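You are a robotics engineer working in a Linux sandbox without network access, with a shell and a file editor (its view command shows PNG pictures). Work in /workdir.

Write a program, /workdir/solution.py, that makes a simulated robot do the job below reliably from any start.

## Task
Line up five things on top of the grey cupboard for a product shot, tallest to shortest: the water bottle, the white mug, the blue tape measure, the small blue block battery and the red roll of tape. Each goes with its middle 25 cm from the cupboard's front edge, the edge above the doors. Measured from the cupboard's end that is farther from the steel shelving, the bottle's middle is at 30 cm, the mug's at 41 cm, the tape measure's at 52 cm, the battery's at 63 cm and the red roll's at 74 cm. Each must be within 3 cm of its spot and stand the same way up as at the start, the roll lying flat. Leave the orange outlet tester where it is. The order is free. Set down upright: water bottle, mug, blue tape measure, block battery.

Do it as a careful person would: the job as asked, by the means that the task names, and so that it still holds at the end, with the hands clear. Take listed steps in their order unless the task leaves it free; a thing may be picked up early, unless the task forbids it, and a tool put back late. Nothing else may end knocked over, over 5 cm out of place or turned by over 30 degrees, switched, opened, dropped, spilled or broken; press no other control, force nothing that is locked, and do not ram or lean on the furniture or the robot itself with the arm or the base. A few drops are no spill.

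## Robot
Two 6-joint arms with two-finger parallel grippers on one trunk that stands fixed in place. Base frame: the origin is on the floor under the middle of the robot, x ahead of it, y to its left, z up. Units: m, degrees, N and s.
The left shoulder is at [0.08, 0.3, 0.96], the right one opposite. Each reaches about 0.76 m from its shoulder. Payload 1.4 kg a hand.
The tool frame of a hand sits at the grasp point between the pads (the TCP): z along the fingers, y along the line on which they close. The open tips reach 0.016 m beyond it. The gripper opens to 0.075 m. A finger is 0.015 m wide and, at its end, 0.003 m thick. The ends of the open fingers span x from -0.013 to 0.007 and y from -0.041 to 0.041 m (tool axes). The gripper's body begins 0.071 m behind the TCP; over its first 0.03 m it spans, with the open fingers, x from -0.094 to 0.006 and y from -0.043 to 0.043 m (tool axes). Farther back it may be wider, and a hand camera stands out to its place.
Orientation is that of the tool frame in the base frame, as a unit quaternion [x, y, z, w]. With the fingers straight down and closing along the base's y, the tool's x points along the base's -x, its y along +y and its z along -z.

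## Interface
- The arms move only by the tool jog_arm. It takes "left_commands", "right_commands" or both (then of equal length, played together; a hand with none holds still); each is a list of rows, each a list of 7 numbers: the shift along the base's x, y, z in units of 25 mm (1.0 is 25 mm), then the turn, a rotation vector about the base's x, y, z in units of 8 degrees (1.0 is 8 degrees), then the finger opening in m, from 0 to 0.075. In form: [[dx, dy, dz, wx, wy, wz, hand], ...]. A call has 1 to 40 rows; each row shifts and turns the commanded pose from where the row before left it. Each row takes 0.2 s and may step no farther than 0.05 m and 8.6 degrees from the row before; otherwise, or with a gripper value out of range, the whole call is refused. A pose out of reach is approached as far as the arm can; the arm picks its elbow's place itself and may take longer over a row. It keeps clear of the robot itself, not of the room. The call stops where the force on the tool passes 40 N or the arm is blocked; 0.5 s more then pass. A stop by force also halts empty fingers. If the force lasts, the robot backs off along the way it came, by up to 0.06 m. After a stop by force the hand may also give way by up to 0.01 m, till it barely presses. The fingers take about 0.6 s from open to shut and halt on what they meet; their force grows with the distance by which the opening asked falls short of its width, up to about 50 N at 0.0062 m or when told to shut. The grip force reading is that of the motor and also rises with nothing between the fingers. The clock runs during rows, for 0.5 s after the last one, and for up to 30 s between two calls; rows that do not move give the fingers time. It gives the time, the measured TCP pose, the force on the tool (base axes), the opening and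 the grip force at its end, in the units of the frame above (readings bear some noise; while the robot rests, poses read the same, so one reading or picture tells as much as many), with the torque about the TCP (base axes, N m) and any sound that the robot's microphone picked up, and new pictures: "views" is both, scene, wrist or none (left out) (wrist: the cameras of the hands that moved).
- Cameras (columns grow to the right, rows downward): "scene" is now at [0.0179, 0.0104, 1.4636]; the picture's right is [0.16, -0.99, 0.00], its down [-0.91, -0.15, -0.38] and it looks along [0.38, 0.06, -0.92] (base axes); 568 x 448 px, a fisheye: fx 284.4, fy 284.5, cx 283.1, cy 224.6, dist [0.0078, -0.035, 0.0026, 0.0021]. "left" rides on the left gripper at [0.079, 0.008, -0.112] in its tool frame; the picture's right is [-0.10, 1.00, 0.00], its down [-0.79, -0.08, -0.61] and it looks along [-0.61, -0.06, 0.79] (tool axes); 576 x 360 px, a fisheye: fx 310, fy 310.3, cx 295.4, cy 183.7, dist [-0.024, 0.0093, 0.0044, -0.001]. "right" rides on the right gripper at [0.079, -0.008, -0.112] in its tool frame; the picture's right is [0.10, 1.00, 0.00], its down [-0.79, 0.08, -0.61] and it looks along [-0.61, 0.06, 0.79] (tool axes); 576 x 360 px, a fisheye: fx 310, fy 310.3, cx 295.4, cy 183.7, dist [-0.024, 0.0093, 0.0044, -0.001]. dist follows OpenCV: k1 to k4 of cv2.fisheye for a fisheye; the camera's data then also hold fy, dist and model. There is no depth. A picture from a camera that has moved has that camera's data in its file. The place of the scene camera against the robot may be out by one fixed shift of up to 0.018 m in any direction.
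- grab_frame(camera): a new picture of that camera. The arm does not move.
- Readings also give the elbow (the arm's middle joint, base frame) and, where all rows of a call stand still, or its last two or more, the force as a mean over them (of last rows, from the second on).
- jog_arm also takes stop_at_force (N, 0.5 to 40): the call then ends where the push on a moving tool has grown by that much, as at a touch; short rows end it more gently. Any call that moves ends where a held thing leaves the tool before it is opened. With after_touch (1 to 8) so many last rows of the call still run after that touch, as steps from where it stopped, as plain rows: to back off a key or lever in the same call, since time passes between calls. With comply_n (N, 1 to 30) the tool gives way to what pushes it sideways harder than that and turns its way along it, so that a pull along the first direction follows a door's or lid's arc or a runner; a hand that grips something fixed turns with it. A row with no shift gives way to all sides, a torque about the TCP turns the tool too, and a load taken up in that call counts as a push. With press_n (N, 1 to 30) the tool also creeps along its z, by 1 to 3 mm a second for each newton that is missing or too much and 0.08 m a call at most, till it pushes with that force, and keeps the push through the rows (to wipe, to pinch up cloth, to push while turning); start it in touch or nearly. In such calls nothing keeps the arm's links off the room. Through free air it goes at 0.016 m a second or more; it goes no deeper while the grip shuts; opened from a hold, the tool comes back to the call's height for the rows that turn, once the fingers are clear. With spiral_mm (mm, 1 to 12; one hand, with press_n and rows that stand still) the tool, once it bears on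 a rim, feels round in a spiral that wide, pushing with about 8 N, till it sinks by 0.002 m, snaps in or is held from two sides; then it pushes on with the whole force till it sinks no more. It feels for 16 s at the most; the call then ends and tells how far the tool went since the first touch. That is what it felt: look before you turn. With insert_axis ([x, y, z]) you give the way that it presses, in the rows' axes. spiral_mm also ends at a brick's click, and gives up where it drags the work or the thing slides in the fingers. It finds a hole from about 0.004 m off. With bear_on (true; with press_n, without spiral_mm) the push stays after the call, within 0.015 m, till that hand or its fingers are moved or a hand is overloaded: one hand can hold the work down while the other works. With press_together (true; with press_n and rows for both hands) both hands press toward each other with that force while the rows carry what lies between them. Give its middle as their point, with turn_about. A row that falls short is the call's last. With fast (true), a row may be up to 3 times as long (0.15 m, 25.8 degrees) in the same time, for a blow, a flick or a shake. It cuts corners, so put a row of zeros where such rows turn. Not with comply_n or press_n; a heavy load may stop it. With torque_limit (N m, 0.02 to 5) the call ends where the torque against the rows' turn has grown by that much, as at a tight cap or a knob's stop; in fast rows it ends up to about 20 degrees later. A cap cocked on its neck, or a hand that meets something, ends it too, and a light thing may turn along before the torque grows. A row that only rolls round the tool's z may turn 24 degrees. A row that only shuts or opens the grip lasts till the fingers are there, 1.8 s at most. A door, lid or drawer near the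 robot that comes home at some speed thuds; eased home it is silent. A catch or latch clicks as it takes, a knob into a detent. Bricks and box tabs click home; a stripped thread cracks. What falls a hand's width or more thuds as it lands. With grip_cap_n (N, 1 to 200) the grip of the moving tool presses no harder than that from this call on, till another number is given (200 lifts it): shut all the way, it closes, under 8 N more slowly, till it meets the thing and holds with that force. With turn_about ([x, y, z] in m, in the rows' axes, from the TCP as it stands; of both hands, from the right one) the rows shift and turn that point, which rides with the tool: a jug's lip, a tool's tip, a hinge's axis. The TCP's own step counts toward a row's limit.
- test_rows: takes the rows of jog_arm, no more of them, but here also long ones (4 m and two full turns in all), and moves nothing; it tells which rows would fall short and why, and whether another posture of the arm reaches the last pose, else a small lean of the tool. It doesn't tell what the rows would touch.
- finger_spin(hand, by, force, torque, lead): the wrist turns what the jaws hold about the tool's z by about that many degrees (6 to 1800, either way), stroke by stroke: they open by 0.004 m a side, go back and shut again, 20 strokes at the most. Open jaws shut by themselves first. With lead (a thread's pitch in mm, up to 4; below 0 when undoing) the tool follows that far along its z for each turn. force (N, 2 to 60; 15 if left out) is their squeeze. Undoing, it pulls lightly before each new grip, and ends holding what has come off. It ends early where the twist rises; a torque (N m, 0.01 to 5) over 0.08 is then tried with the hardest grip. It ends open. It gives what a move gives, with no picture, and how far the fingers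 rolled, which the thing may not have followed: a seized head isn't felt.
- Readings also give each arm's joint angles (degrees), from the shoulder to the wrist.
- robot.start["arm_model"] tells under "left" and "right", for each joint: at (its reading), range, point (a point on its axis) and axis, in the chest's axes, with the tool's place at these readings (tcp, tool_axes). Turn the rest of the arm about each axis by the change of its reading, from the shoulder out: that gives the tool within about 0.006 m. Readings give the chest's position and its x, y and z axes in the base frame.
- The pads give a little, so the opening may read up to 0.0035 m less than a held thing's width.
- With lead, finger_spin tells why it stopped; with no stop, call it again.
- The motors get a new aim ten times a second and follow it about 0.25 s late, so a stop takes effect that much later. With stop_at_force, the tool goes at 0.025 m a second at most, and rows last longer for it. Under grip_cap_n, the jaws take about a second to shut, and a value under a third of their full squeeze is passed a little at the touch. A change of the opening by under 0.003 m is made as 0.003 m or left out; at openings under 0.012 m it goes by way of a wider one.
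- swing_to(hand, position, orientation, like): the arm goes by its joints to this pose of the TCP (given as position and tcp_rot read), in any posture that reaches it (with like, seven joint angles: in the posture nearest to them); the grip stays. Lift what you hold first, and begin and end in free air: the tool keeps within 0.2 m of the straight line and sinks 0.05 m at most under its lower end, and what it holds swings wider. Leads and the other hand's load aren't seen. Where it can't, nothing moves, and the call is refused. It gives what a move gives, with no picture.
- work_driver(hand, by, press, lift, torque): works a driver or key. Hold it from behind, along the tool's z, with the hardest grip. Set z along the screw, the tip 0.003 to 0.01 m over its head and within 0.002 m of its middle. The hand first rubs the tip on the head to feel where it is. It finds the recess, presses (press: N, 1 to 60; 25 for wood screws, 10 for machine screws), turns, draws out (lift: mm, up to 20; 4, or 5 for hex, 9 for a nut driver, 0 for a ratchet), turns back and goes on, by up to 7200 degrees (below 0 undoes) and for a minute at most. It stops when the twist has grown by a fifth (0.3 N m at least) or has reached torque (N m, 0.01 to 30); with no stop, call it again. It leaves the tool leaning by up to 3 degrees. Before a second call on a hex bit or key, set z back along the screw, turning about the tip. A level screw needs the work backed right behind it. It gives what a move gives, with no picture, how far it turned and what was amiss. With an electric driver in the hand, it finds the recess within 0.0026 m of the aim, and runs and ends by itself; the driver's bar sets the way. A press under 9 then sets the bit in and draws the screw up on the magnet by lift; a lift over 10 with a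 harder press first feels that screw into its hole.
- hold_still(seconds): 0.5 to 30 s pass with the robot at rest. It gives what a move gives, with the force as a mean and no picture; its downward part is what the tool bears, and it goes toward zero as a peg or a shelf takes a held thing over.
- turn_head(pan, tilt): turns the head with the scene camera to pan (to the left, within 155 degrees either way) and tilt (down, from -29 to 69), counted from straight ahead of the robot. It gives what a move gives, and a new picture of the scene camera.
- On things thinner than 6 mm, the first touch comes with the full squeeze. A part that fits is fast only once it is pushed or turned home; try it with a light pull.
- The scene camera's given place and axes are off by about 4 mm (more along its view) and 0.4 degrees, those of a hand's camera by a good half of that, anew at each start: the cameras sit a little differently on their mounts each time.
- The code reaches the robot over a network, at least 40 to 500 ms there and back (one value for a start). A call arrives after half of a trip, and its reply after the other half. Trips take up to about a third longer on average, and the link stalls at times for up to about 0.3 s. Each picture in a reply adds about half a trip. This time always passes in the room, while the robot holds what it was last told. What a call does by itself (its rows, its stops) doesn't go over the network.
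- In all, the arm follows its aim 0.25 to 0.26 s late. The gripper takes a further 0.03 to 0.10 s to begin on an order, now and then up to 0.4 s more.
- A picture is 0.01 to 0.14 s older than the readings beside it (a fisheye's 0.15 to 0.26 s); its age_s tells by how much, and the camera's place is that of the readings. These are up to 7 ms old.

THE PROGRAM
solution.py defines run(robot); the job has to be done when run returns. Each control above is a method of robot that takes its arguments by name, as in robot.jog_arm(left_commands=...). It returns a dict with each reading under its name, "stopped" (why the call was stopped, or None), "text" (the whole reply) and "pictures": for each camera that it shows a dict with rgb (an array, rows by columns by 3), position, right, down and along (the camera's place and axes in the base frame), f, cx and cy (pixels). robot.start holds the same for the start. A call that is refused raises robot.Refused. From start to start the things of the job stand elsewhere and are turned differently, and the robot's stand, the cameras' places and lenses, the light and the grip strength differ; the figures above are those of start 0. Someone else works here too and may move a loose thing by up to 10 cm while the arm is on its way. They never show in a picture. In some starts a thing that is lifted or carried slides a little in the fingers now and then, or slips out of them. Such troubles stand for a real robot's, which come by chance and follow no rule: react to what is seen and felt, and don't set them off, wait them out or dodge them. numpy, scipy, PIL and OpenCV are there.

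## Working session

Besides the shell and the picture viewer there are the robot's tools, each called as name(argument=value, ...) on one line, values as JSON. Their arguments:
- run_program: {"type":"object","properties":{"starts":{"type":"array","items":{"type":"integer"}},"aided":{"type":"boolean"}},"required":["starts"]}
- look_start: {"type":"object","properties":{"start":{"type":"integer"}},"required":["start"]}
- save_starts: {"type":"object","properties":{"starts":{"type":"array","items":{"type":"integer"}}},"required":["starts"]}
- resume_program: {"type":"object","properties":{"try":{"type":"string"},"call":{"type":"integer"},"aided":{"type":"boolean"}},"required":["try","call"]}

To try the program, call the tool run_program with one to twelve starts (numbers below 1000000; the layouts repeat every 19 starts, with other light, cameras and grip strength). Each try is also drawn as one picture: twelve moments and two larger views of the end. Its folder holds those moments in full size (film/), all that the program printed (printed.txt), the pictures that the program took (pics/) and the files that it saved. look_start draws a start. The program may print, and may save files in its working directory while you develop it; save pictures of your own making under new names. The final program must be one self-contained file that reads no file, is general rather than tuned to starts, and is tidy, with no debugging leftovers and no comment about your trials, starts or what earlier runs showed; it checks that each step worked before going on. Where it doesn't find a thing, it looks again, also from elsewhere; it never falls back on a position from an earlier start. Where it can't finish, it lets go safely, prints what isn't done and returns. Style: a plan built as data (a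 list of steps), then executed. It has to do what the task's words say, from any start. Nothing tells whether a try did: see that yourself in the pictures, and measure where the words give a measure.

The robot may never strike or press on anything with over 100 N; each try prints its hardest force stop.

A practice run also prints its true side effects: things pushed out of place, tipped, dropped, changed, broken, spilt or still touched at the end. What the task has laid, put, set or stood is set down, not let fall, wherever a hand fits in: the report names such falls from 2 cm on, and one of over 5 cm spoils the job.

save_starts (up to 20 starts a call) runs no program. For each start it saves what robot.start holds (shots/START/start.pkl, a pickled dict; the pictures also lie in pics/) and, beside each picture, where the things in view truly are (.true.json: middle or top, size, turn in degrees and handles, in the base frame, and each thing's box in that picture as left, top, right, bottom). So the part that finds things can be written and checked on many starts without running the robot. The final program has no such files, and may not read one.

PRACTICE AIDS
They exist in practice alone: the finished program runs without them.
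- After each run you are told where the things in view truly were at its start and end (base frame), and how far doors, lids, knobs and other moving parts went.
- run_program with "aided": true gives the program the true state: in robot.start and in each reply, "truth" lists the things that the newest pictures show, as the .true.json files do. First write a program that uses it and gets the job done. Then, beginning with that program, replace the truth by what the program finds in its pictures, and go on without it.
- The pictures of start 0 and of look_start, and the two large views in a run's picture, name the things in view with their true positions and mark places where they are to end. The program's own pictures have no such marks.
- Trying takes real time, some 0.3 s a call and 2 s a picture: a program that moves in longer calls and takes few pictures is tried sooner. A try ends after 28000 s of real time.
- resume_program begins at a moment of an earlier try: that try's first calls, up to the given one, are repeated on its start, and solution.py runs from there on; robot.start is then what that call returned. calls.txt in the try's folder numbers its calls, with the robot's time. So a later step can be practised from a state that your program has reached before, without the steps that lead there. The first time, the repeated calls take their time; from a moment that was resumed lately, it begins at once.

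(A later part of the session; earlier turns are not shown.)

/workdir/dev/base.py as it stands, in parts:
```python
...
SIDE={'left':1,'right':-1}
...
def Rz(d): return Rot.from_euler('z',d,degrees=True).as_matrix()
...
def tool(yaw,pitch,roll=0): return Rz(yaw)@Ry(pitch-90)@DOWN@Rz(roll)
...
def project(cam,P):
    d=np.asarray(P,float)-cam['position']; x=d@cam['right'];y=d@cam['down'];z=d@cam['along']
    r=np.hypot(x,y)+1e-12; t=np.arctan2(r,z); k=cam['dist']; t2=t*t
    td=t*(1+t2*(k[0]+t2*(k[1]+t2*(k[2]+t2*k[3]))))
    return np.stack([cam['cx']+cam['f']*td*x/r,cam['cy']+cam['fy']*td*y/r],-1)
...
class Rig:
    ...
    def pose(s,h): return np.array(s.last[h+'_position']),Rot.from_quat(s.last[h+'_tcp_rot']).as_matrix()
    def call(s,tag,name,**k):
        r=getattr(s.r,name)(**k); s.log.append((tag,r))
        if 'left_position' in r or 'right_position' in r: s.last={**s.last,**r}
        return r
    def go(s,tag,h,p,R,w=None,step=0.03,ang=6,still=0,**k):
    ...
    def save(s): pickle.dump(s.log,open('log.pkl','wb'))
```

```bash
cd /workdir/runs/003_start0; ls . pics film; head -60 printed.txt; cat calls.txt | head -20
```

```text
.:
calls.txt
film
film.png
log.pkl
pics
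printed.txt
solution.py

film:
00_0s.png
01_5s.png
02_9s.png
03_11s.png
04_14s.png
05_17s.png
06_24s.png
07_31s.png
08_37s.png
09_42s.png
10_47s.png
11_48s.png

pics:
000_left.json
000_left.png
000_right.json
000_right.png
000_scene.json
000_scene.png
006_scene.json
006_scene.png
007_right.json
007_right.png
007_scene.json
007_scene.png
009_right.json
009_right.png
009_scene.json
009_scene.png
010_right.json
010_right.png
010_scene.json
010_scene.png
011_right.json
011_right.png
011_scene.json
011_scene.png
012_right.json
012_right.png
012_scene.json
012_scene.png
013_right.json
013_right.png
013_scene.json
013_scene.png
up right t 1.5 cmd [ 0.36 -0.3   0.98] [ 0. 80.  0.] err [ 2.4 -0.2 -2.2] [0.7 0.2 0.7] F [2.1, -0.5, -0.5] w 0.075 0.2 q [0.0, 7.2, 0.0, 96.5, 66.6, 89.9, 0.0] slack 0.130 None
clock: 1.5
left_position: [0.3986, 0.3003, 0.8923]
left_tcp_rot: [0.001, 1.0, -0.003, 0.003]
left_ft_force: [-0.3, -0.1, 0.3]
left_wrist_torque: [0.0, 0.04, -0.01]
left_gripper_width: 0.075
left_grip_force: 0.1
left_joint angles: [-0.2, 26.4, 0.0, 92.0, 61.4, 89.6, -0.3]
left_elbow: [0.1971, 0.301, 1.1969]
right_position: [0.3624, -0.3002, 0.9778]
right_tcp_rot: [0.0, 0.996, 0.001, 0.085]
right_ft_force: [2.1, -0.5, -0.5]
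right_wrist_torque: [0.03, 0.0, 0.01]
right_gripper_width: 0.075
right_grip_force: 0.2
right_joint angles: [0.0, 7.2, 0.0, 96.5, 66.6, 89.9, 0.0]
right_elbow: [0.1128, -0.2999, 1.2221]
right joints allow a turn about the tool's z of: [120.0, -120.0]
chest position: [0.0, -0.0, 0.96]
chest axes: [[1.0, 0.0, 0.0], [0.0, 1.0, 0.0], [0.0, 0.0, 1.0]]
head pan, tilt: [9.2, 67.6]
park right t 3.9 cmd [ 0.3  -0.43  1.  ] [-28.  45.   0.] err [0.8 0.8 1.4] [-0.4  0.3 -0.6] F [4.5, -0.3, 4.0] w 0.075 0.0 q [-28.1, -31.0, 0.0, 131.0, 35.4, 90.1, -0.3] slack 0.250 None
up left t 5.5 cmd [0.36 0.3  0.98] [ 0. 80.  0.] err [ 2.5  0.5 -0.5] [-1.4  0.  -1.3] F [2.3, -0.4, -0.5] w 0.075 0.0 q [-0.2, 7.0, 0.0, 96.4, 66.6, 89.7, -0.3] slack 0.130 None
park left t 7.8 cmd [0.3  0.43 1.  ] [28. 45. -0.] err [ 0.4 -1.   0.4] [ 0.3  0.1 -0.1] F [2.3, -0.9, 1.2] w 0.075 0.0 q [-28.2, -31.2, 0.0, 131.3, 35.1, 90.1, 0.1] slack 0.250 None
clock: 9.4
left_position: [0.3004, 0.4288, 1.0003]
left_tcp_rot: [-0.226, 0.897, 0.092, 0.37]
left_ft_force: [1.0, -0.5, 1.0]
left_wrist_torque: [-0.05, 0.02, 0.05]
left_gripper_width: 0.075
left_grip_force: 0.1
left_joint angles: [-28.3, -31.2, 0.0, 131.3, 35.1, 89.9, 0.0]
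left_elbow: [-0.043, 0.2451, 1.1861]
right_position: [0.3006, -0.4291, 1.0007]
right_tcp_rot: [0.222, 0.898, -0.095, 0.368]
right_ft_force: [2.2, 0.0, 2.5]
right_wrist_torque: [0.01, 0.04, -0.05]
right_gripper_width: 0.075
right_grip_force: 0.1
right_joint angles: [-28.1, -31.1, 0.0, 131.1, 35.4, 90.2, -0.3]
right_elbow: [-0.0431, -0.245, 1.186]
chest position: [0.0, -0.0, 0.96]
chest axes: [[1.0, 0.0, 0.0], [0.0, 1.0, 0.0], [0.0, 0.0, 1.0]]
head pan, tilt: [-15.0, 45.0]
a right t 11.5 cmd [ 0.38 -0.3   0.97] [ 0. 35.  0.] err [ 0.2 -0.7  3.1] [-0.7 -0.2  0.2] F [-1.8, 0.6, 0.9] w 0.075 0.0 q [0.2, -26.8, 0.0, 141.8, 9.9, 90.7, 0.7] slack 0.292 None
a right t 12.7 cmd [ 0.38 -0.3   0.97] [ 0. 35.  0.] err [ 0.1 -0.5  3. ] [-0.6 -0.1  0.1] F [-0.3, -0.4, 1.5] w 0.075 0.0 q [0.2, -26.8, 0.0, 141.8, 9.9, 90.7, 0.7] slack 0.292 None
a right t 14.1 cmd [ 0.38 -0.3   1.02] [ 0. 50.  0.] err [-0.7 -0.1  0. ] [-0.3  0.  -0. ] F [-4.4, -0.5, -4.0] w 0.075 0.2 q [0.1, -16.1, 0.0, 115.6, 40.4, 90.2, 0.3] slack 0.190 None
a right t 16.9 cmd [ 0.38 -0.3   1.15] [0. 0. 0.] err [0.  1.2 0.8] [-0.1  0.3 -0.1] F [-1.3, -0.7, 1.3] w 0.075 0.1 q [0.6, -45.1, 0.0, 137.4, -1.8, 90.8, -0.1] slack 0.275 None
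a right t 19.8 cmd [ 0.35 -0.05  1.2 ] [45.  0.  0.] err [ 0.  -1.1 -4.3] [-0.7  0.4  0.3] F [-1.8, -2.0, -3.9] w 0.075 0.0 q [37.8, -28.2, 0.0, 120.8, -2.1, 83.4, 0.2] slack 0.207 None
a right t 23.8 cmd [ 0.35 -0.05  1.2 ] [ 45.   0. -90.] err [1.6 1.3 1.1] [ 0.2 -0.2  0.3] F [1.7, 1.3, 2.5] w 0.075 0.0 q [49.0, -29.0, 0.0, 130.6, -11.8, 93.8, -89.7] slack 0.247 None
a right t 30.8 cmd [ 0.35 -0.05  1.2 ] [45.  0. 90.] err [-1.3  0.7  1.9] [ 0.  -0.1 -0.4] F [-0.5, 1.2, 3.1] w 0.0 37.5 q [26.8, -26.9, 0.0, 129.3, -12.5, 71.6, 89.6] slack 0.242 None
a right t 35.3 cmd [ 0.38 -0.3   1.15] [0. 0. 0.] err [0.4 3.6 2.8] [0.3 0.2 0. ] F [-0.7, 2.7, 0.3] w 0.075 0.0 q [0.9, -45.0, 0.0, 137.1, -1.8, 90.5, 0.0] slack 0.275 None
reach right t 37.1 cmd [ 0.5  -0.3   1.12] [0. 0. 0.] err [-1.   2.4 -1.8] [0.2 0.5 0. ] F [-5.3, 0.6, -1.8] w 0.075 0.0 q [0.4, -14.9, 0.0, 130.3, -24.9, 90.3, 0.0] slack 0.244 None
reach right t 38.7 cmd [ 0.6  -0.3   1.12] [0. 0. 0.] err [-0.1  1.6  4.5] [ 0.2 -0.5 -0. ] F [-8.1, 1.0, -2.5] w 0.075 0.1 q [0.2, 7.2, 0.0, 109.3, -27.0, 90.1, 0.0] slack 0.170 None
reach right t 40.2 cmd [ 0.7  -0.3   1.12] [0. 0. 0.] err [-1.4  1.6  5.4] [ 0.2 -0.6 -0. ] F [-11.3, 0.5, -2.9] w 0.075 0.1 q [0.1, 28.7, 0.0, 80.7, -20.0, 90.1, 0.0] slack 0.085 None
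reach right t 41.4 cmd [ 0.74 -0.3   1.12] [0. 0. 0.] err [-1.3  1.8  6.4] [ 0.1 -0.8 -0.1] F [-10.7, 1.3, -4.3] w 0.075 0.1 q [0.2, 38.8, 0.0, 64.6, -14.2, 90.1, 0.0] slack 0.050 None
reach right t 42.4 cmd [ 0.76 -0.3   1.12] [0. 0. 0.] err [-1.3  1.6  6.9] [ 0.2 -0.6 -0. ] F [-12.1, 0.0, -4.0] w 0.075 0.1 q [0.2, 44.9, 0.0, 54.0, -9.6, 90.1, 0.0] slack 0.031 None
reach right t 43.4 cmd [ 0.775 -0.3    1.12 ] [0. 0. 0.] err [-1.3  2.1  7.1] [ 0.2 -0.6 -0. ] F [-15.5, -0.4, -3.5] w 0.075 0.1 q [0.2, 50.7, 0.0, 43.7, -5.1, 90.1, 0.0] slack 0.018 None
reach right t 44.3 cmd [ 0.8  -0.3   1.12] [0. 0. 0.] err [-7.9  1.5 12.9] [ 0.2 -1.5 -0. ] F [-6.2, 0.3, -0.2] w 0.075 0.2 q [0.1, 63.6, 0.0, 18.4, 6.5, 90.1, 0.0] slack -0.005 None
1 1.5 s jog_arm
2 3.9 s jog_arm
3 5.5 s jog_arm
4 7.8 s jog_arm
5 9.4 s turn_head
6 11.5 s jog_arm
7 12.7 s jog_arm
8 14.1 s jog_arm
9 16.9 s jog_arm
10 19.8 s jog_arm
11 23.8 s jog_arm
12 30.8 s jog_arm
13 35.3 s jog_arm
14 37.1 s jog_arm
15 38.7 s jog_arm
16 40.2 s jog_arm
17 41.4 s jog_arm
18 42.4 s jog_arm
19 43.4 s jog_arm
20 44.3 s jog_arm
```

View /workdir/runs/003_start0/film.png

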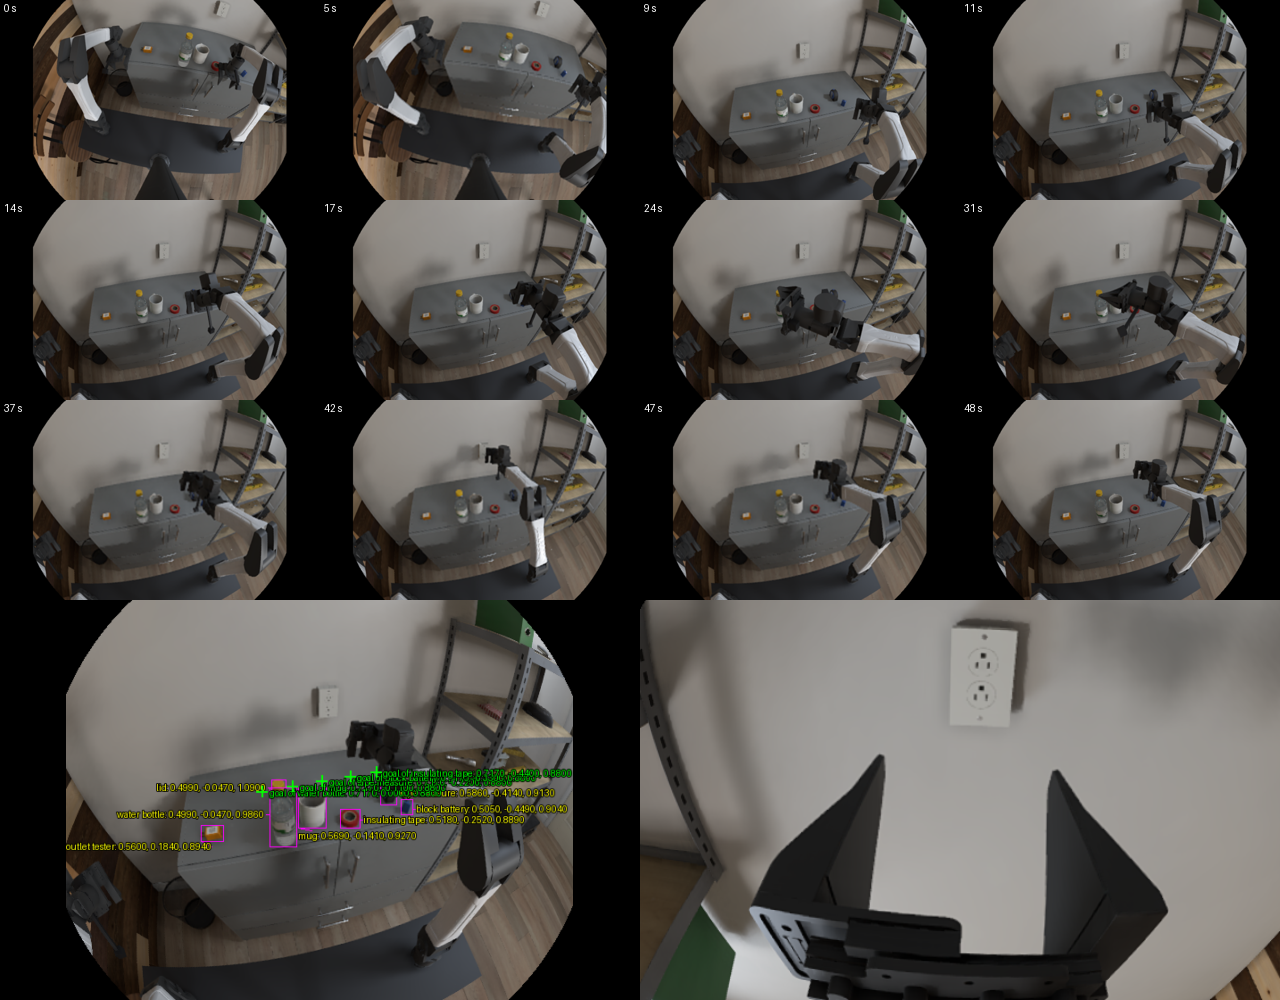

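```bash
cd /workdir/runs/003_start0/pics; python3 -c "
from PIL import Image
W=Image.new('RGB',(1500,1400))
for j,(n,b) in enumerate([('012',(150,140,400,315)),('013',(150,140,400,315)),('011',(150,140,400,315)),('007',(250,150,500,325))]):
    W.paste(Image.open(n+'_scene.png').crop(b).resize((750,525),Image.LANCZOS).point(lambda v:255*(v/255)**0.6),((j%2)*750,(j//2)*525))
W.paste(Image.open('007_right.png').rotate(180),(0,1050));W.paste(Image.open('009_right.png').rotate(180),(600,1050))
W.save('/workdir/pics/z.png')"
```

```text
(no output)
```

View /workdir/pics/z.png

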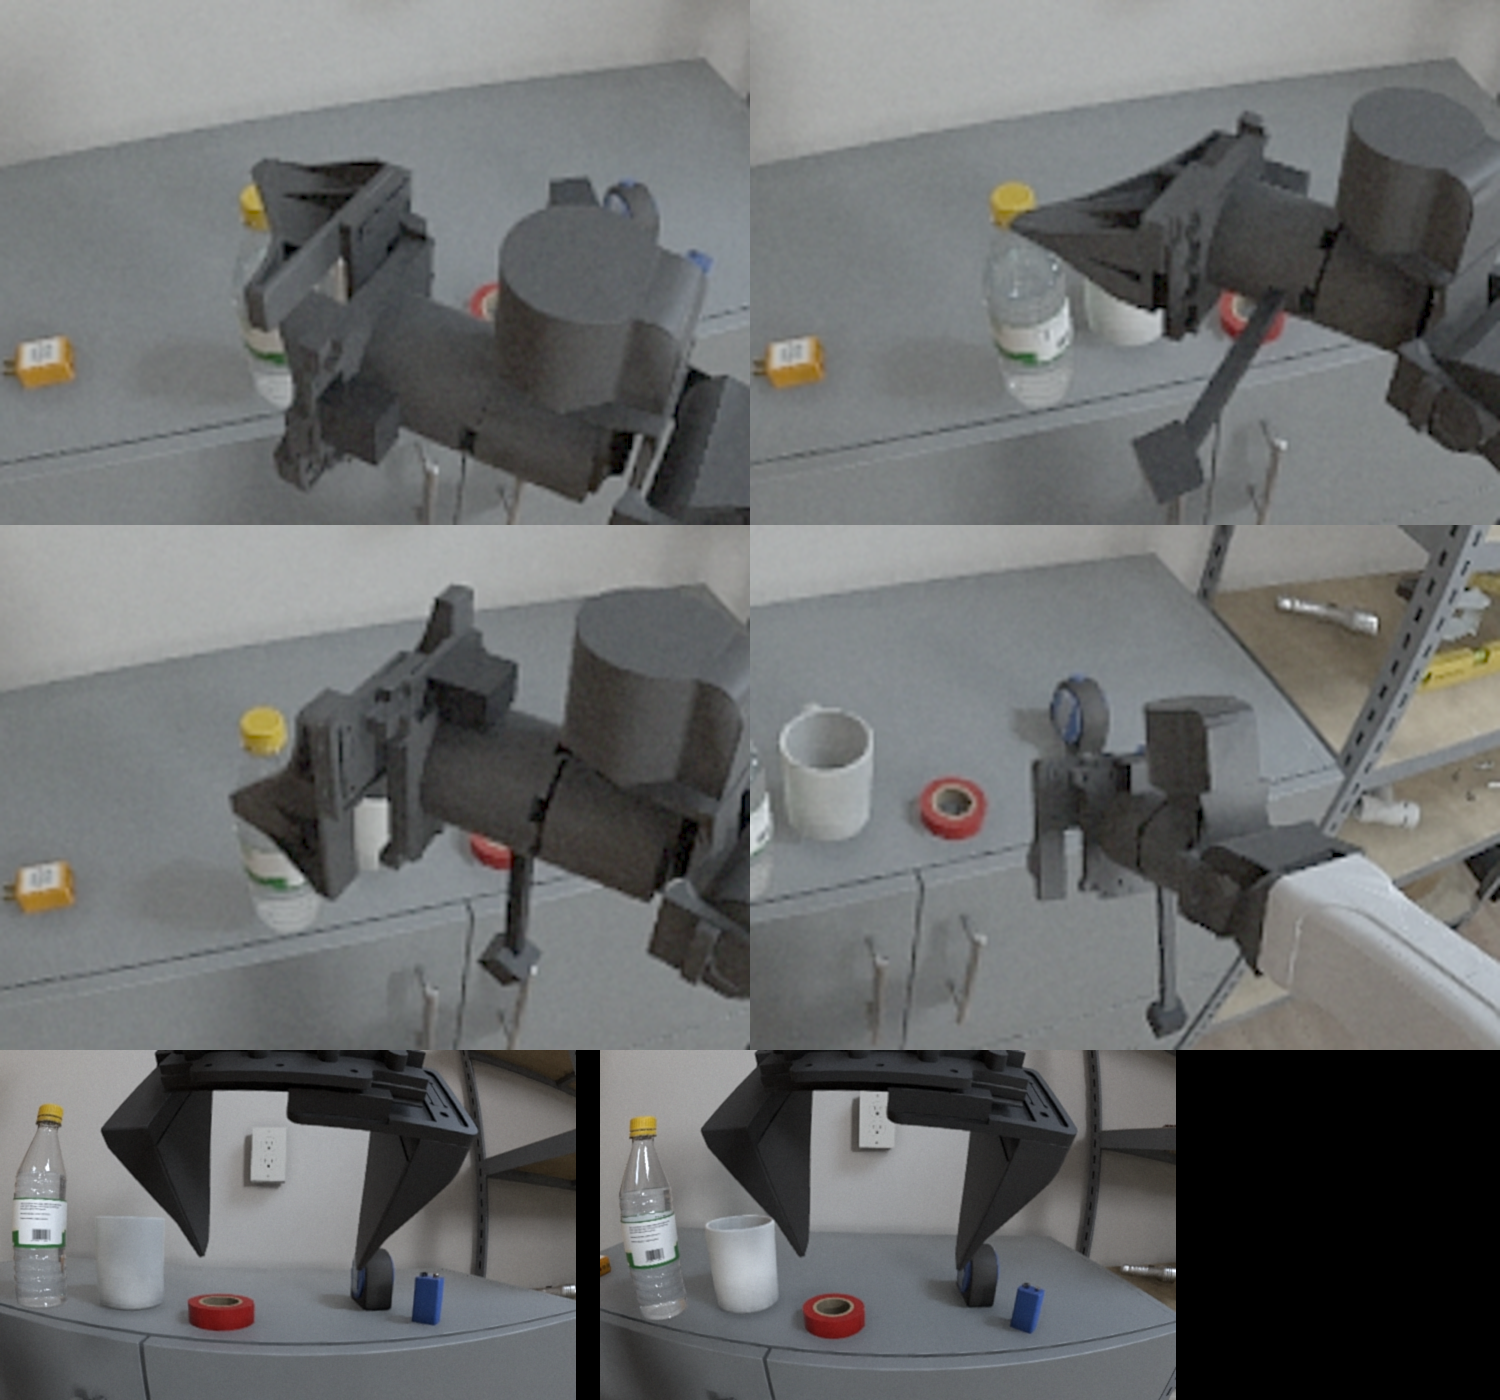

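```bash
cd /workdir/dev; cat > t.py <<'EOF'
from base import *
log=pickle.load(open('../runs/003_start0/log.pkl','rb'))
for i,(t,r) in enumerate(log): print(i,t,list(r.get('pictures',{})),[k for k in r if 'right' in k][:20] if i==6 else '')
ims=[]
for i,b in [(11,(150,140,400,315)),(12,(150,140,400,315)),(10,(150,140,400,315)),(6,(250,150,500,325))]:
    r=log[i][1]; c=r['pictures']['scene']; p=np.array(r['right_position']);R=Rot.from_quat(r['right_tcp_rot']).as_matrix()
    im=(255*(c['rgb'][b[1]:b[3],b[0]:b[2]]/255)**0.6).astype(np.uint8); im=cv2.resize(im,None,fx=3,fy=3,interpolation=cv2.INTER_CUBIC)
    px=lambda q:tuple(((project(c,p+R@np.array(q))-b[:2]+.5)*3-.5).round().astype(int))
    cv2.line(im,px([0,0,0.016]),px([0,0,-0.071]),(255,0,0),1); cv2.circle(im,px([0,0,0]),3,(255,0,0),1)
    cv2.line(im,px([-0.044,0,0]),px([-0.044,0,-0.166]),(0,255,0),1)
    cv2.circle(im,px([0.079,-0.008,-0.112]),3,(255,255,0),1)
    cv2.polylines(im,[np.array([px([x,y,-0.071]) for x,y in [(0.006,.043),(0.006,-.043),(-.094,-.043),(-.094,.043)]])],True,(0,255,255))
    ims.append(im)
c=log[6][1]['pictures']['right'];r=log[6][1];p=np.array(r['right_position']);R=Rot.from_quat(r['right_tcp_rot']).as_matrix()
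W=np.vstack([np.hstack(ims[:2]),np.hstack(ims[2:])])
ims=[]
for i in (6,12):
    r=log[i][1];c=r['pictures']['right'];p=np.array(r['right_position']);R=Rot.from_quat(r['right_tcp_rot']).as_matrix()
    im=(255*(c['rgb']/255)**0.5).astype(np.uint8); im=cv2.resize(im,None,fx=1.3,fy=1.3)
    px=lambda q:tuple(((project(c,p+R@np.array(q))+.5)*1.3-.5).round().astype(int))
    w=r['right_gripper_width']/2
    for s in (-1,1):
        cv2.polylines(im,[np.array([px([x,s*w,z]) for x,z in [(0.007,.016),(-0.013,.016),(-.013,-.02),(.007,-.02)]])],True,(0,255,255))
        cv2.circle(im,px([0,s*w,0]),3,(255,0,0))
    ims.append(im)
B=np.hstack(ims); B=np.pad(B,((0,0),(0,W.shape[1]-B.shape[1]),(0,0)))
cv2.imwrite('../pics/z.png',np.vstack([W,B])[...,::-1])
print(log[6][1]['truth'])
EOF
python3 t.py
```

```text
0 start ['scene', 'right', 'left'] 
1 up [] 
2 park [] 
3 up [] 
4 park [] 
5 head ['scene'] 
6 a ['scene', 'right'] ['right_position', 'right_tcp_rot', 'right_ft_force', 'right_wrist_torque', 'right_gripper_width', 'right_grip_force', 'right_joint angles', 'right_elbow', "right joints allow a turn about the tool's z of"]
7 a [] 
8 a ['scene', 'right'] 
9 a ['scene', 'right'] 
10 a ['scene', 'right'] 
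11 a ['scene', 'right'] 
12 a ['scene', 'right'] 
13 a [] 
14 reach [] 
15 reach [] 
16 reach [] 
17 reach [] 
18 reach [] 
19 reach [] 
20 reach [] 
21 reach [] 
22 reach [] 
[{'name': 'water bottle', 'centre': [0.499, -0.047, 0.986], 'size': [0.064, 0.064, 0.213], 'yaw': -160.0, 'tilt': 0, 'foot_top_z': [0.88, 1.093]}, {'name': 'gear cupboard top', 'top': [0.683, -0.2, 0.88], 'size': [0.99, 0.42], 'yaw': -90.0}, {'name': 'mug', 'centre': [0.569, -0.141, 0.927], 'size': [0.116, 0.078, 0.095], 'yaw': 0.0, 'tilt': 0, 'foot_top_z': [0.88, 0.975], 'handles': [[0.623, -0.141, 0.935]]}, {'name': 'tape measure', 'centre': [0.586, -0.414, 0.913], 'size': [0.072, 0.032, 0.067], 'yaw': 0.0, 'tilt': 1, 'foot_top_z': [0.88, 0.947]}, {'name': 'block battery', 'centre': [0.505, -0.449, 0.904], 'size': [0.026, 0.018, 0.048], 'yaw': 43.0, 'tilt': 0, 'foot_top_z': [0.88, 0.928]}, {'name': 'insulating tape', 'centre': [0.518, -0.252, 0.889], 'size': [0.062, 0.062, 0.019], 'yaw': -7.0, 'tilt': 0, 'foot_top_z': [0.88, 0.899]}, {'name': 'lid', 'centre': [0.499, -0.047, 1.09], 'size': [0.032, 0.032, 0.013], 'yaw': -160.0, 'tilt': 0, 'foot_top_z': [1.083, 1.096]}, {'name': 'right gear cupboard door', 'centre': [0.457, -0.449, 0.68], 'handles': [[0.41, -0.246, 0.75]], 'moves': 'turns', 'axis': [0.0, 0.0, 1.0], 'pivot': [0.448, -0.698, 0.68], 'now': 0.0, 'shut_open': [0.0, 108.0]}, {'name': 'outlet tester', 'centre': [0.56, 0.184, 0.894], 'size': [0.036, 0.028, 0.071], 'yaw': 0.0, 'tilt': 90, 'foot_top_z': [0.88, 0.908]}]
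```

View /workdir/pics/z.png

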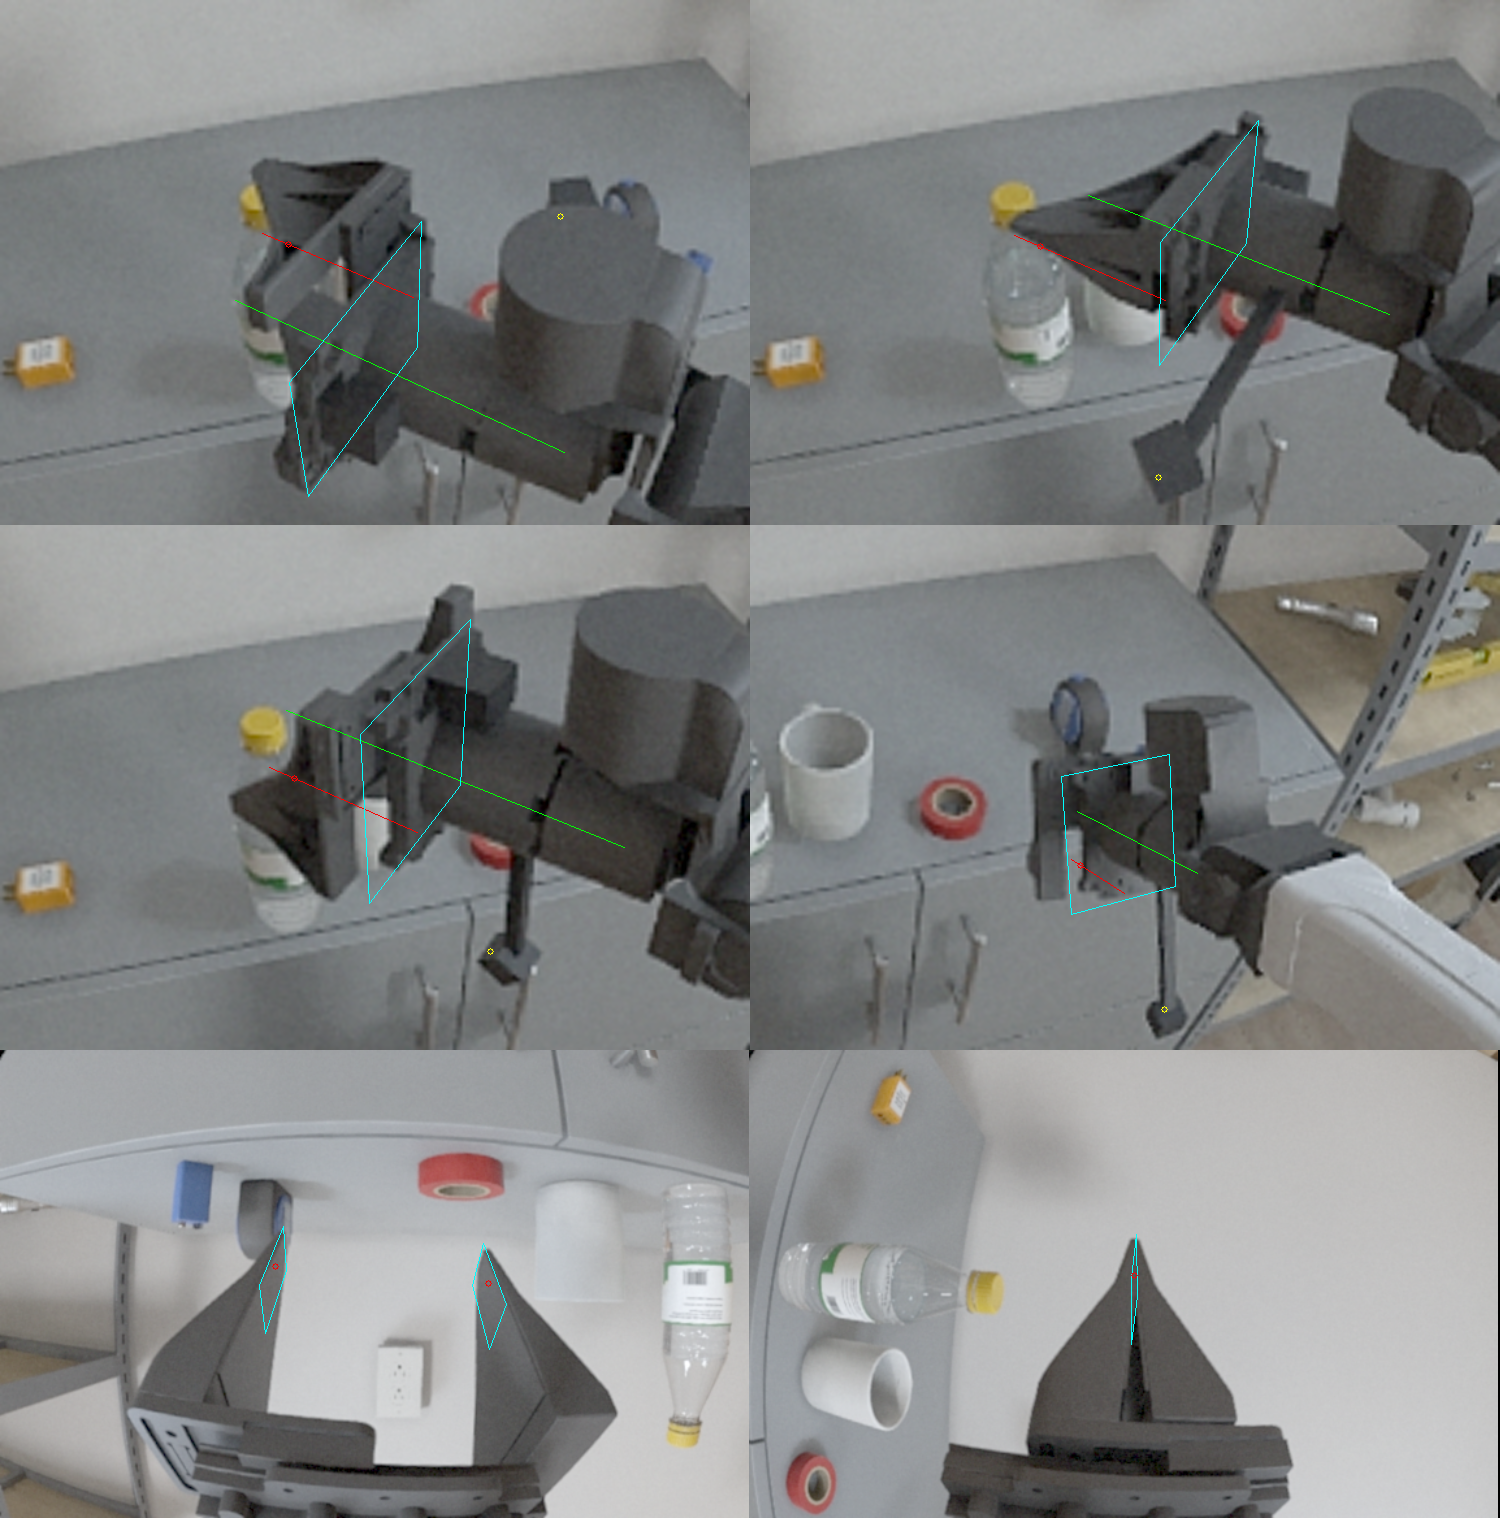

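```bash
cd /workdir/dev; cat > e2.py <<'EOF'
def run(robot):
    g=Rig(robot)
    def az(h,p): return np.degrees(np.arctan2(p[1]-0.3*SIDE[h],p[0]-0.06))
    def tr(name):
        for t in g.last.get('truth',[]):
            if t['name']==name: return t
    def show(name):
        t=tr(name); print('      TRUE',t and (t['centre'],t['yaw'],t['tilt']))
    def park(h):
        s=SIDE[h]; g.go('park',h,[0.30,0.43*s,1.08],tool(28*s,30))
    def settle(tag,h,p,R,n=2,**k):
        g.go(tag,h,p,R,step=0.015)
        for i in range(n):
            e=np.array(p)-g.pose(h)[0]
            g.go(tag+'+',h,g.cmd[h][0]+e,R,**(k if i==n-1 else {}))
    def move(name,h,c,goal,z,pitch,side=0,back=0,w=0.075,pre=(0.05,0.04),lift=0.025,via=(),yaw=None):
        def at(c,dz=0,b=0,yaw=None):
            y=az(h,c) if yaw is None else yaw; Z=Rz(y)
            return np.array([c[0],c[1],z+dz])+Z@[-back-b,side,0],tool(y,pitch)
        g.go('far',h,*at(c,max(0.1,1.06-z) if z<1 else 0.0,0.12,yaw),w=w)
        settle('pre',h,*at(c,pre[1],pre[0],yaw),views='both')
        if side: g.go('over',h,*at(c,pre[1],0,yaw),step=0.015)
        settle('grasp',h,*at(c,0,0,yaw),views='wrist'); show(name)
        g.go('shut',h,*g.cmd[h],w=0.0,views='wrist'); show(name)
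        settle('lift',h,*at(c,lift,0,yaw),n=1,views='both'); show(name)
        for v in via: g.go('via',h,*at(v,lift),step=0.015)
        settle('carry',h,*at(goal,lift),n=1,views='both'); show(name)
        for i in range(12):
            g.go('down',h,g.cmd[h][0]-[0,0,0.005],g.cmd[h][1],views='wrist' if i%3==2 else 'none')
            if i%3==2: show(name)
            if g.cmd[h][0][2]<z-0.018: break
        g.go('open',h,*g.cmd[h],w=w,views='wrist'); show(name)
        if side: g.go('up',h,*at(goal,pre[1],0.015),step=0.015)
        g.go('off',h,*at(goal,pre[1],pre[0]),step=0.015,views='both'); show(name)
        g.go('far',h,*at(goal,max(0.1,1.06-z) if z<1 else 0.0,0.2))
        park(h)
    try:
        g.go('up','right',[0.36,-0.3,0.98],tool(0,80)); park('right')
        g.go('up','left',[0.36,0.3,0.98],tool(0,80)); park('left')
        g.call('head','turn_head',pan=-15,tilt=45)
        move('water bottle','left',[0.499,-0.047],[0.717,0.0],1.075,0,pre=(0.06,0))
        move('mug','right',[0.55,-0.141],[0.705,-0.11],0.965,30,side=-0.035,back=0.004,w=0.036,pre=(0.04,0.035))
        move('block battery','right',[0.505,-0.449],[0.717,-0.33],0.912,38,back=0.003,via=[(0.52,-0.34)],yaw=-40)
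        move('tape measure','right',[0.586,-0.414],[0.717,-0.22],0.925,35,back=0.005,via=[(0.58,-0.25)],yaw=0,lift=0.035)
        move('insulating tape','right',[0.518,-0.252],[0.712,-0.44],0.899,40,back=0.006,via=[(0.58,-0.42)])
        g.call('head','grab_frame',camera='scene')
    finally:
        g.save()
EOF
cat base.py e2.py > ../solution.py
```

```text
(no output)
```

run_program(starts=[0], aided=true)

```text
start 0: the program ran to its end; ended at 214 s after 143 calls; force stops 1, the hardest at 40 N; side effects: none; picture: runs/004_start0/film.png
truly, at the start (base frame, m): water bottle middle [0.499, -0.047, 0.986], turned -160.0 degrees; gear cupboard top top [0.683, -0.2, 0.88], turned -90.0 degrees; mug middle [0.569, -0.141, 0.927], turned 0.0 degrees; tape measure middle [0.586, -0.414, 0.913], turned 0.0 degrees; block battery middle [0.505, -0.449, 0.904], turned 43.0 degrees; insulating tape middle [0.518, -0.252, 0.889], turned -7.0 degrees; outlet tester middle [0.56, 0.184, 0.894], turned 0.0 degrees; right gear cupboard door middle [0.457, -0.449, 0.68], turned to 0.0 degrees (shut 0.0, open 108.0); left gear cupboard door middle [0.457, 0.049, 0.68], turned to 0.0 degrees (shut 0.0, open 108.0); lid middle [0.499, -0.047, 1.09], turned -160.0 degrees
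truly, at the end (base frame, m): water bottle middle [0.71, 0.006, 0.986], turned -148.0 degrees; gear cupboard top top [0.683, -0.2, 0.88], turned -90.0 degrees; mug middle [0.729, -0.132, 0.927], turned -39.0 degrees; tape measure middle [0.73, -0.22, 0.913], turned 4.0 degrees; block battery middle [0.731, -0.332, 0.904], turned 86.0 degrees; insulating tape middle [0.692, -0.397, 0.889], turned -34.0 degrees; right gear cupboard door middle [0.457, -0.449, 0.68], turned to 0.0 degrees (shut 0.0, open 108.0); outlet tester middle [0.56, 0.184, 0.894], turned 0.0 degrees
truly, parts that move: right gear cupboard door turns from 0 (shut) to 108 (open) degrees: 0 at the start, 0 to 0 on the way, 0 at the end; left gear cupboard door turns from 0 (shut) to 108 (open) degrees: 0 at the start, 0 to 0 on the way, 0 at the end
   1.  -0.3] F [10.7, -3.2, 1.1] w 0.0149 49.9 q [-12.0, 65.6, 0.0, 29.0, 36.5, 90.2, -0.1] slack -0.003 None
down right t 199.0 cmd [ 0.721  -0.436   0.9089] [-12.1  40.   -0. ] err [-9.5 -2.4  8.7] [ 0.1 -0.  -0.2] F [14.5, -3.5, 2.8] w 0.0149 50.4 q [-11.9, 65.7, 0.0, 29.6, 34.6, 90.2, -0.1] slack -0.001 None
down right t 200.0 cmd [ 0.721  -0.436   0.9039] [-12.1  40.   -0. ] err [-7.8 -3.1 13. ] [ 0.  -0.7 -0.3] F [-1.2, -0.2, 1.6] w 0.0149 50.1 q [-12.0, 65.0, 0.0, 31.5, 32.8, 90.1, -0.2] slack 0.000 None
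      TRUE ([0.723, -0.419, 0.898], -32.0, 17)
down right t 201.1 cmd [ 0.721  -0.436   0.8989] [-12.1  40.   -0. ] err [-5.  -3.2 18.7] [-0.1 -1.7 -0.2] F [8.3, -2.0, 3.6] w 0.0149 50.0 q [-11.9, 64.9, 0.0, 32.1, 31.4, 90.2, -0.1] slack 0.001 None
down right t 202.0 cmd [ 0.721  -0.436   0.8939] [-12.1  40.   -0. ] err [-4.3 -3.4 23.4] [ 0.  -2.3 -0.2] F [10.2, -2.4, 4.1] w 0.0149 49.9 q [-11.9, 63.7, 0.0, 35.0, 29.0, 90.2, -0.1] slack 0.002 None
down right t 203.0 cmd [ 0.721  -0.436   0.8889] [-12.1  40.   -0. ] err [-1.9 -4.1 28.1] [-0.1 -3.  -0.1] F [-1.6, -0.6, 2.2] w 0.0149 50.3 q [-12.0, 63.8, 0.0, 35.5, 27.7, 90.2, 0.0] slack 0.004 None
      TRUE ([0.73, -0.421, 0.899], -33.0, 20)
down right t 204.2 cmd [ 0.721  -0.436   0.8839] [-12.1  40.   -0. ] err [ 0.5 -4.2 33.5] [ 0.  -4.2  0. ] F [-0.3, 0.1, 3.3] w 0.0149 50.3 q [-11.9, 63.0, 0.0, 37.6, 25.2, 90.1, 0.1] slack 0.005 None
down right t 205.2 cmd [ 0.721  -0.436   0.8789] [-12.1  40.   -0. ] err [ 4.2 -5.  38.5] [ 0.1 -5.3  0.2] F [9.0, -3.1, 5.6] w 0.0149 50.4 q [-12.0, 63.1, 0.0, 38.1, 23.4, 90.1, 0.2] slack 0.006 None
open right t 206.5 cmd [ 0.721  -0.436   0.8789] [-12.1  40.   -0. ] err [-2.  -3.8 31.1] [ 0.  -3.3  0.3] F [-0.4, -0.9, 2.6] w 0.075 0.1 q [-12.0, 63.1, 0.0, 38.5, 25.1, 90.1, 0.4] slack 0.006 None
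      TRUE ([0.737, -0.409, 0.889], -38.0, 0)
off right t 208.6 cmd [ 0.6572 -0.4282  0.939 ] [-12.1  40.   -0. ] err [-9.8  0.7 -1.2] [-0.2  1.4  0.3] F [12.7, -1.9, 1.8] w 0.075 0.1 q [-12.3, 42.6, 0.0, 66.6, 22.1, 90.0, 0.3] slack 0.050 None
      TRUE ([0.692, -0.397, 0.889], -34.0, 0)
far right t 211.0 cmd [ 0.5106 -0.3968  1.06  ] [-12.1  40.   -0. ] err [-6.4  1.2  6.2] [-0.1  0.   0.3] F [4.7, -0.6, 2.3] w 0.075 0.1 q [-12.2, 6.2, 0.0, 90.4, 33.4, 90.1, 0.4] slack 0.111 None
park right t 213.4 cmd [ 0.3  -0.43  1.08] [-28.  30.   0.] err [-8.4  0.4  9.4] [ 0.1 -0.3  0.2] F [2.4, -0.6, 4.1] w 0.075 0.2 q [-30.5, -42.1, 0.0, 124.8, 37.0, 87.7, -1.1] slack 0.230 None
```

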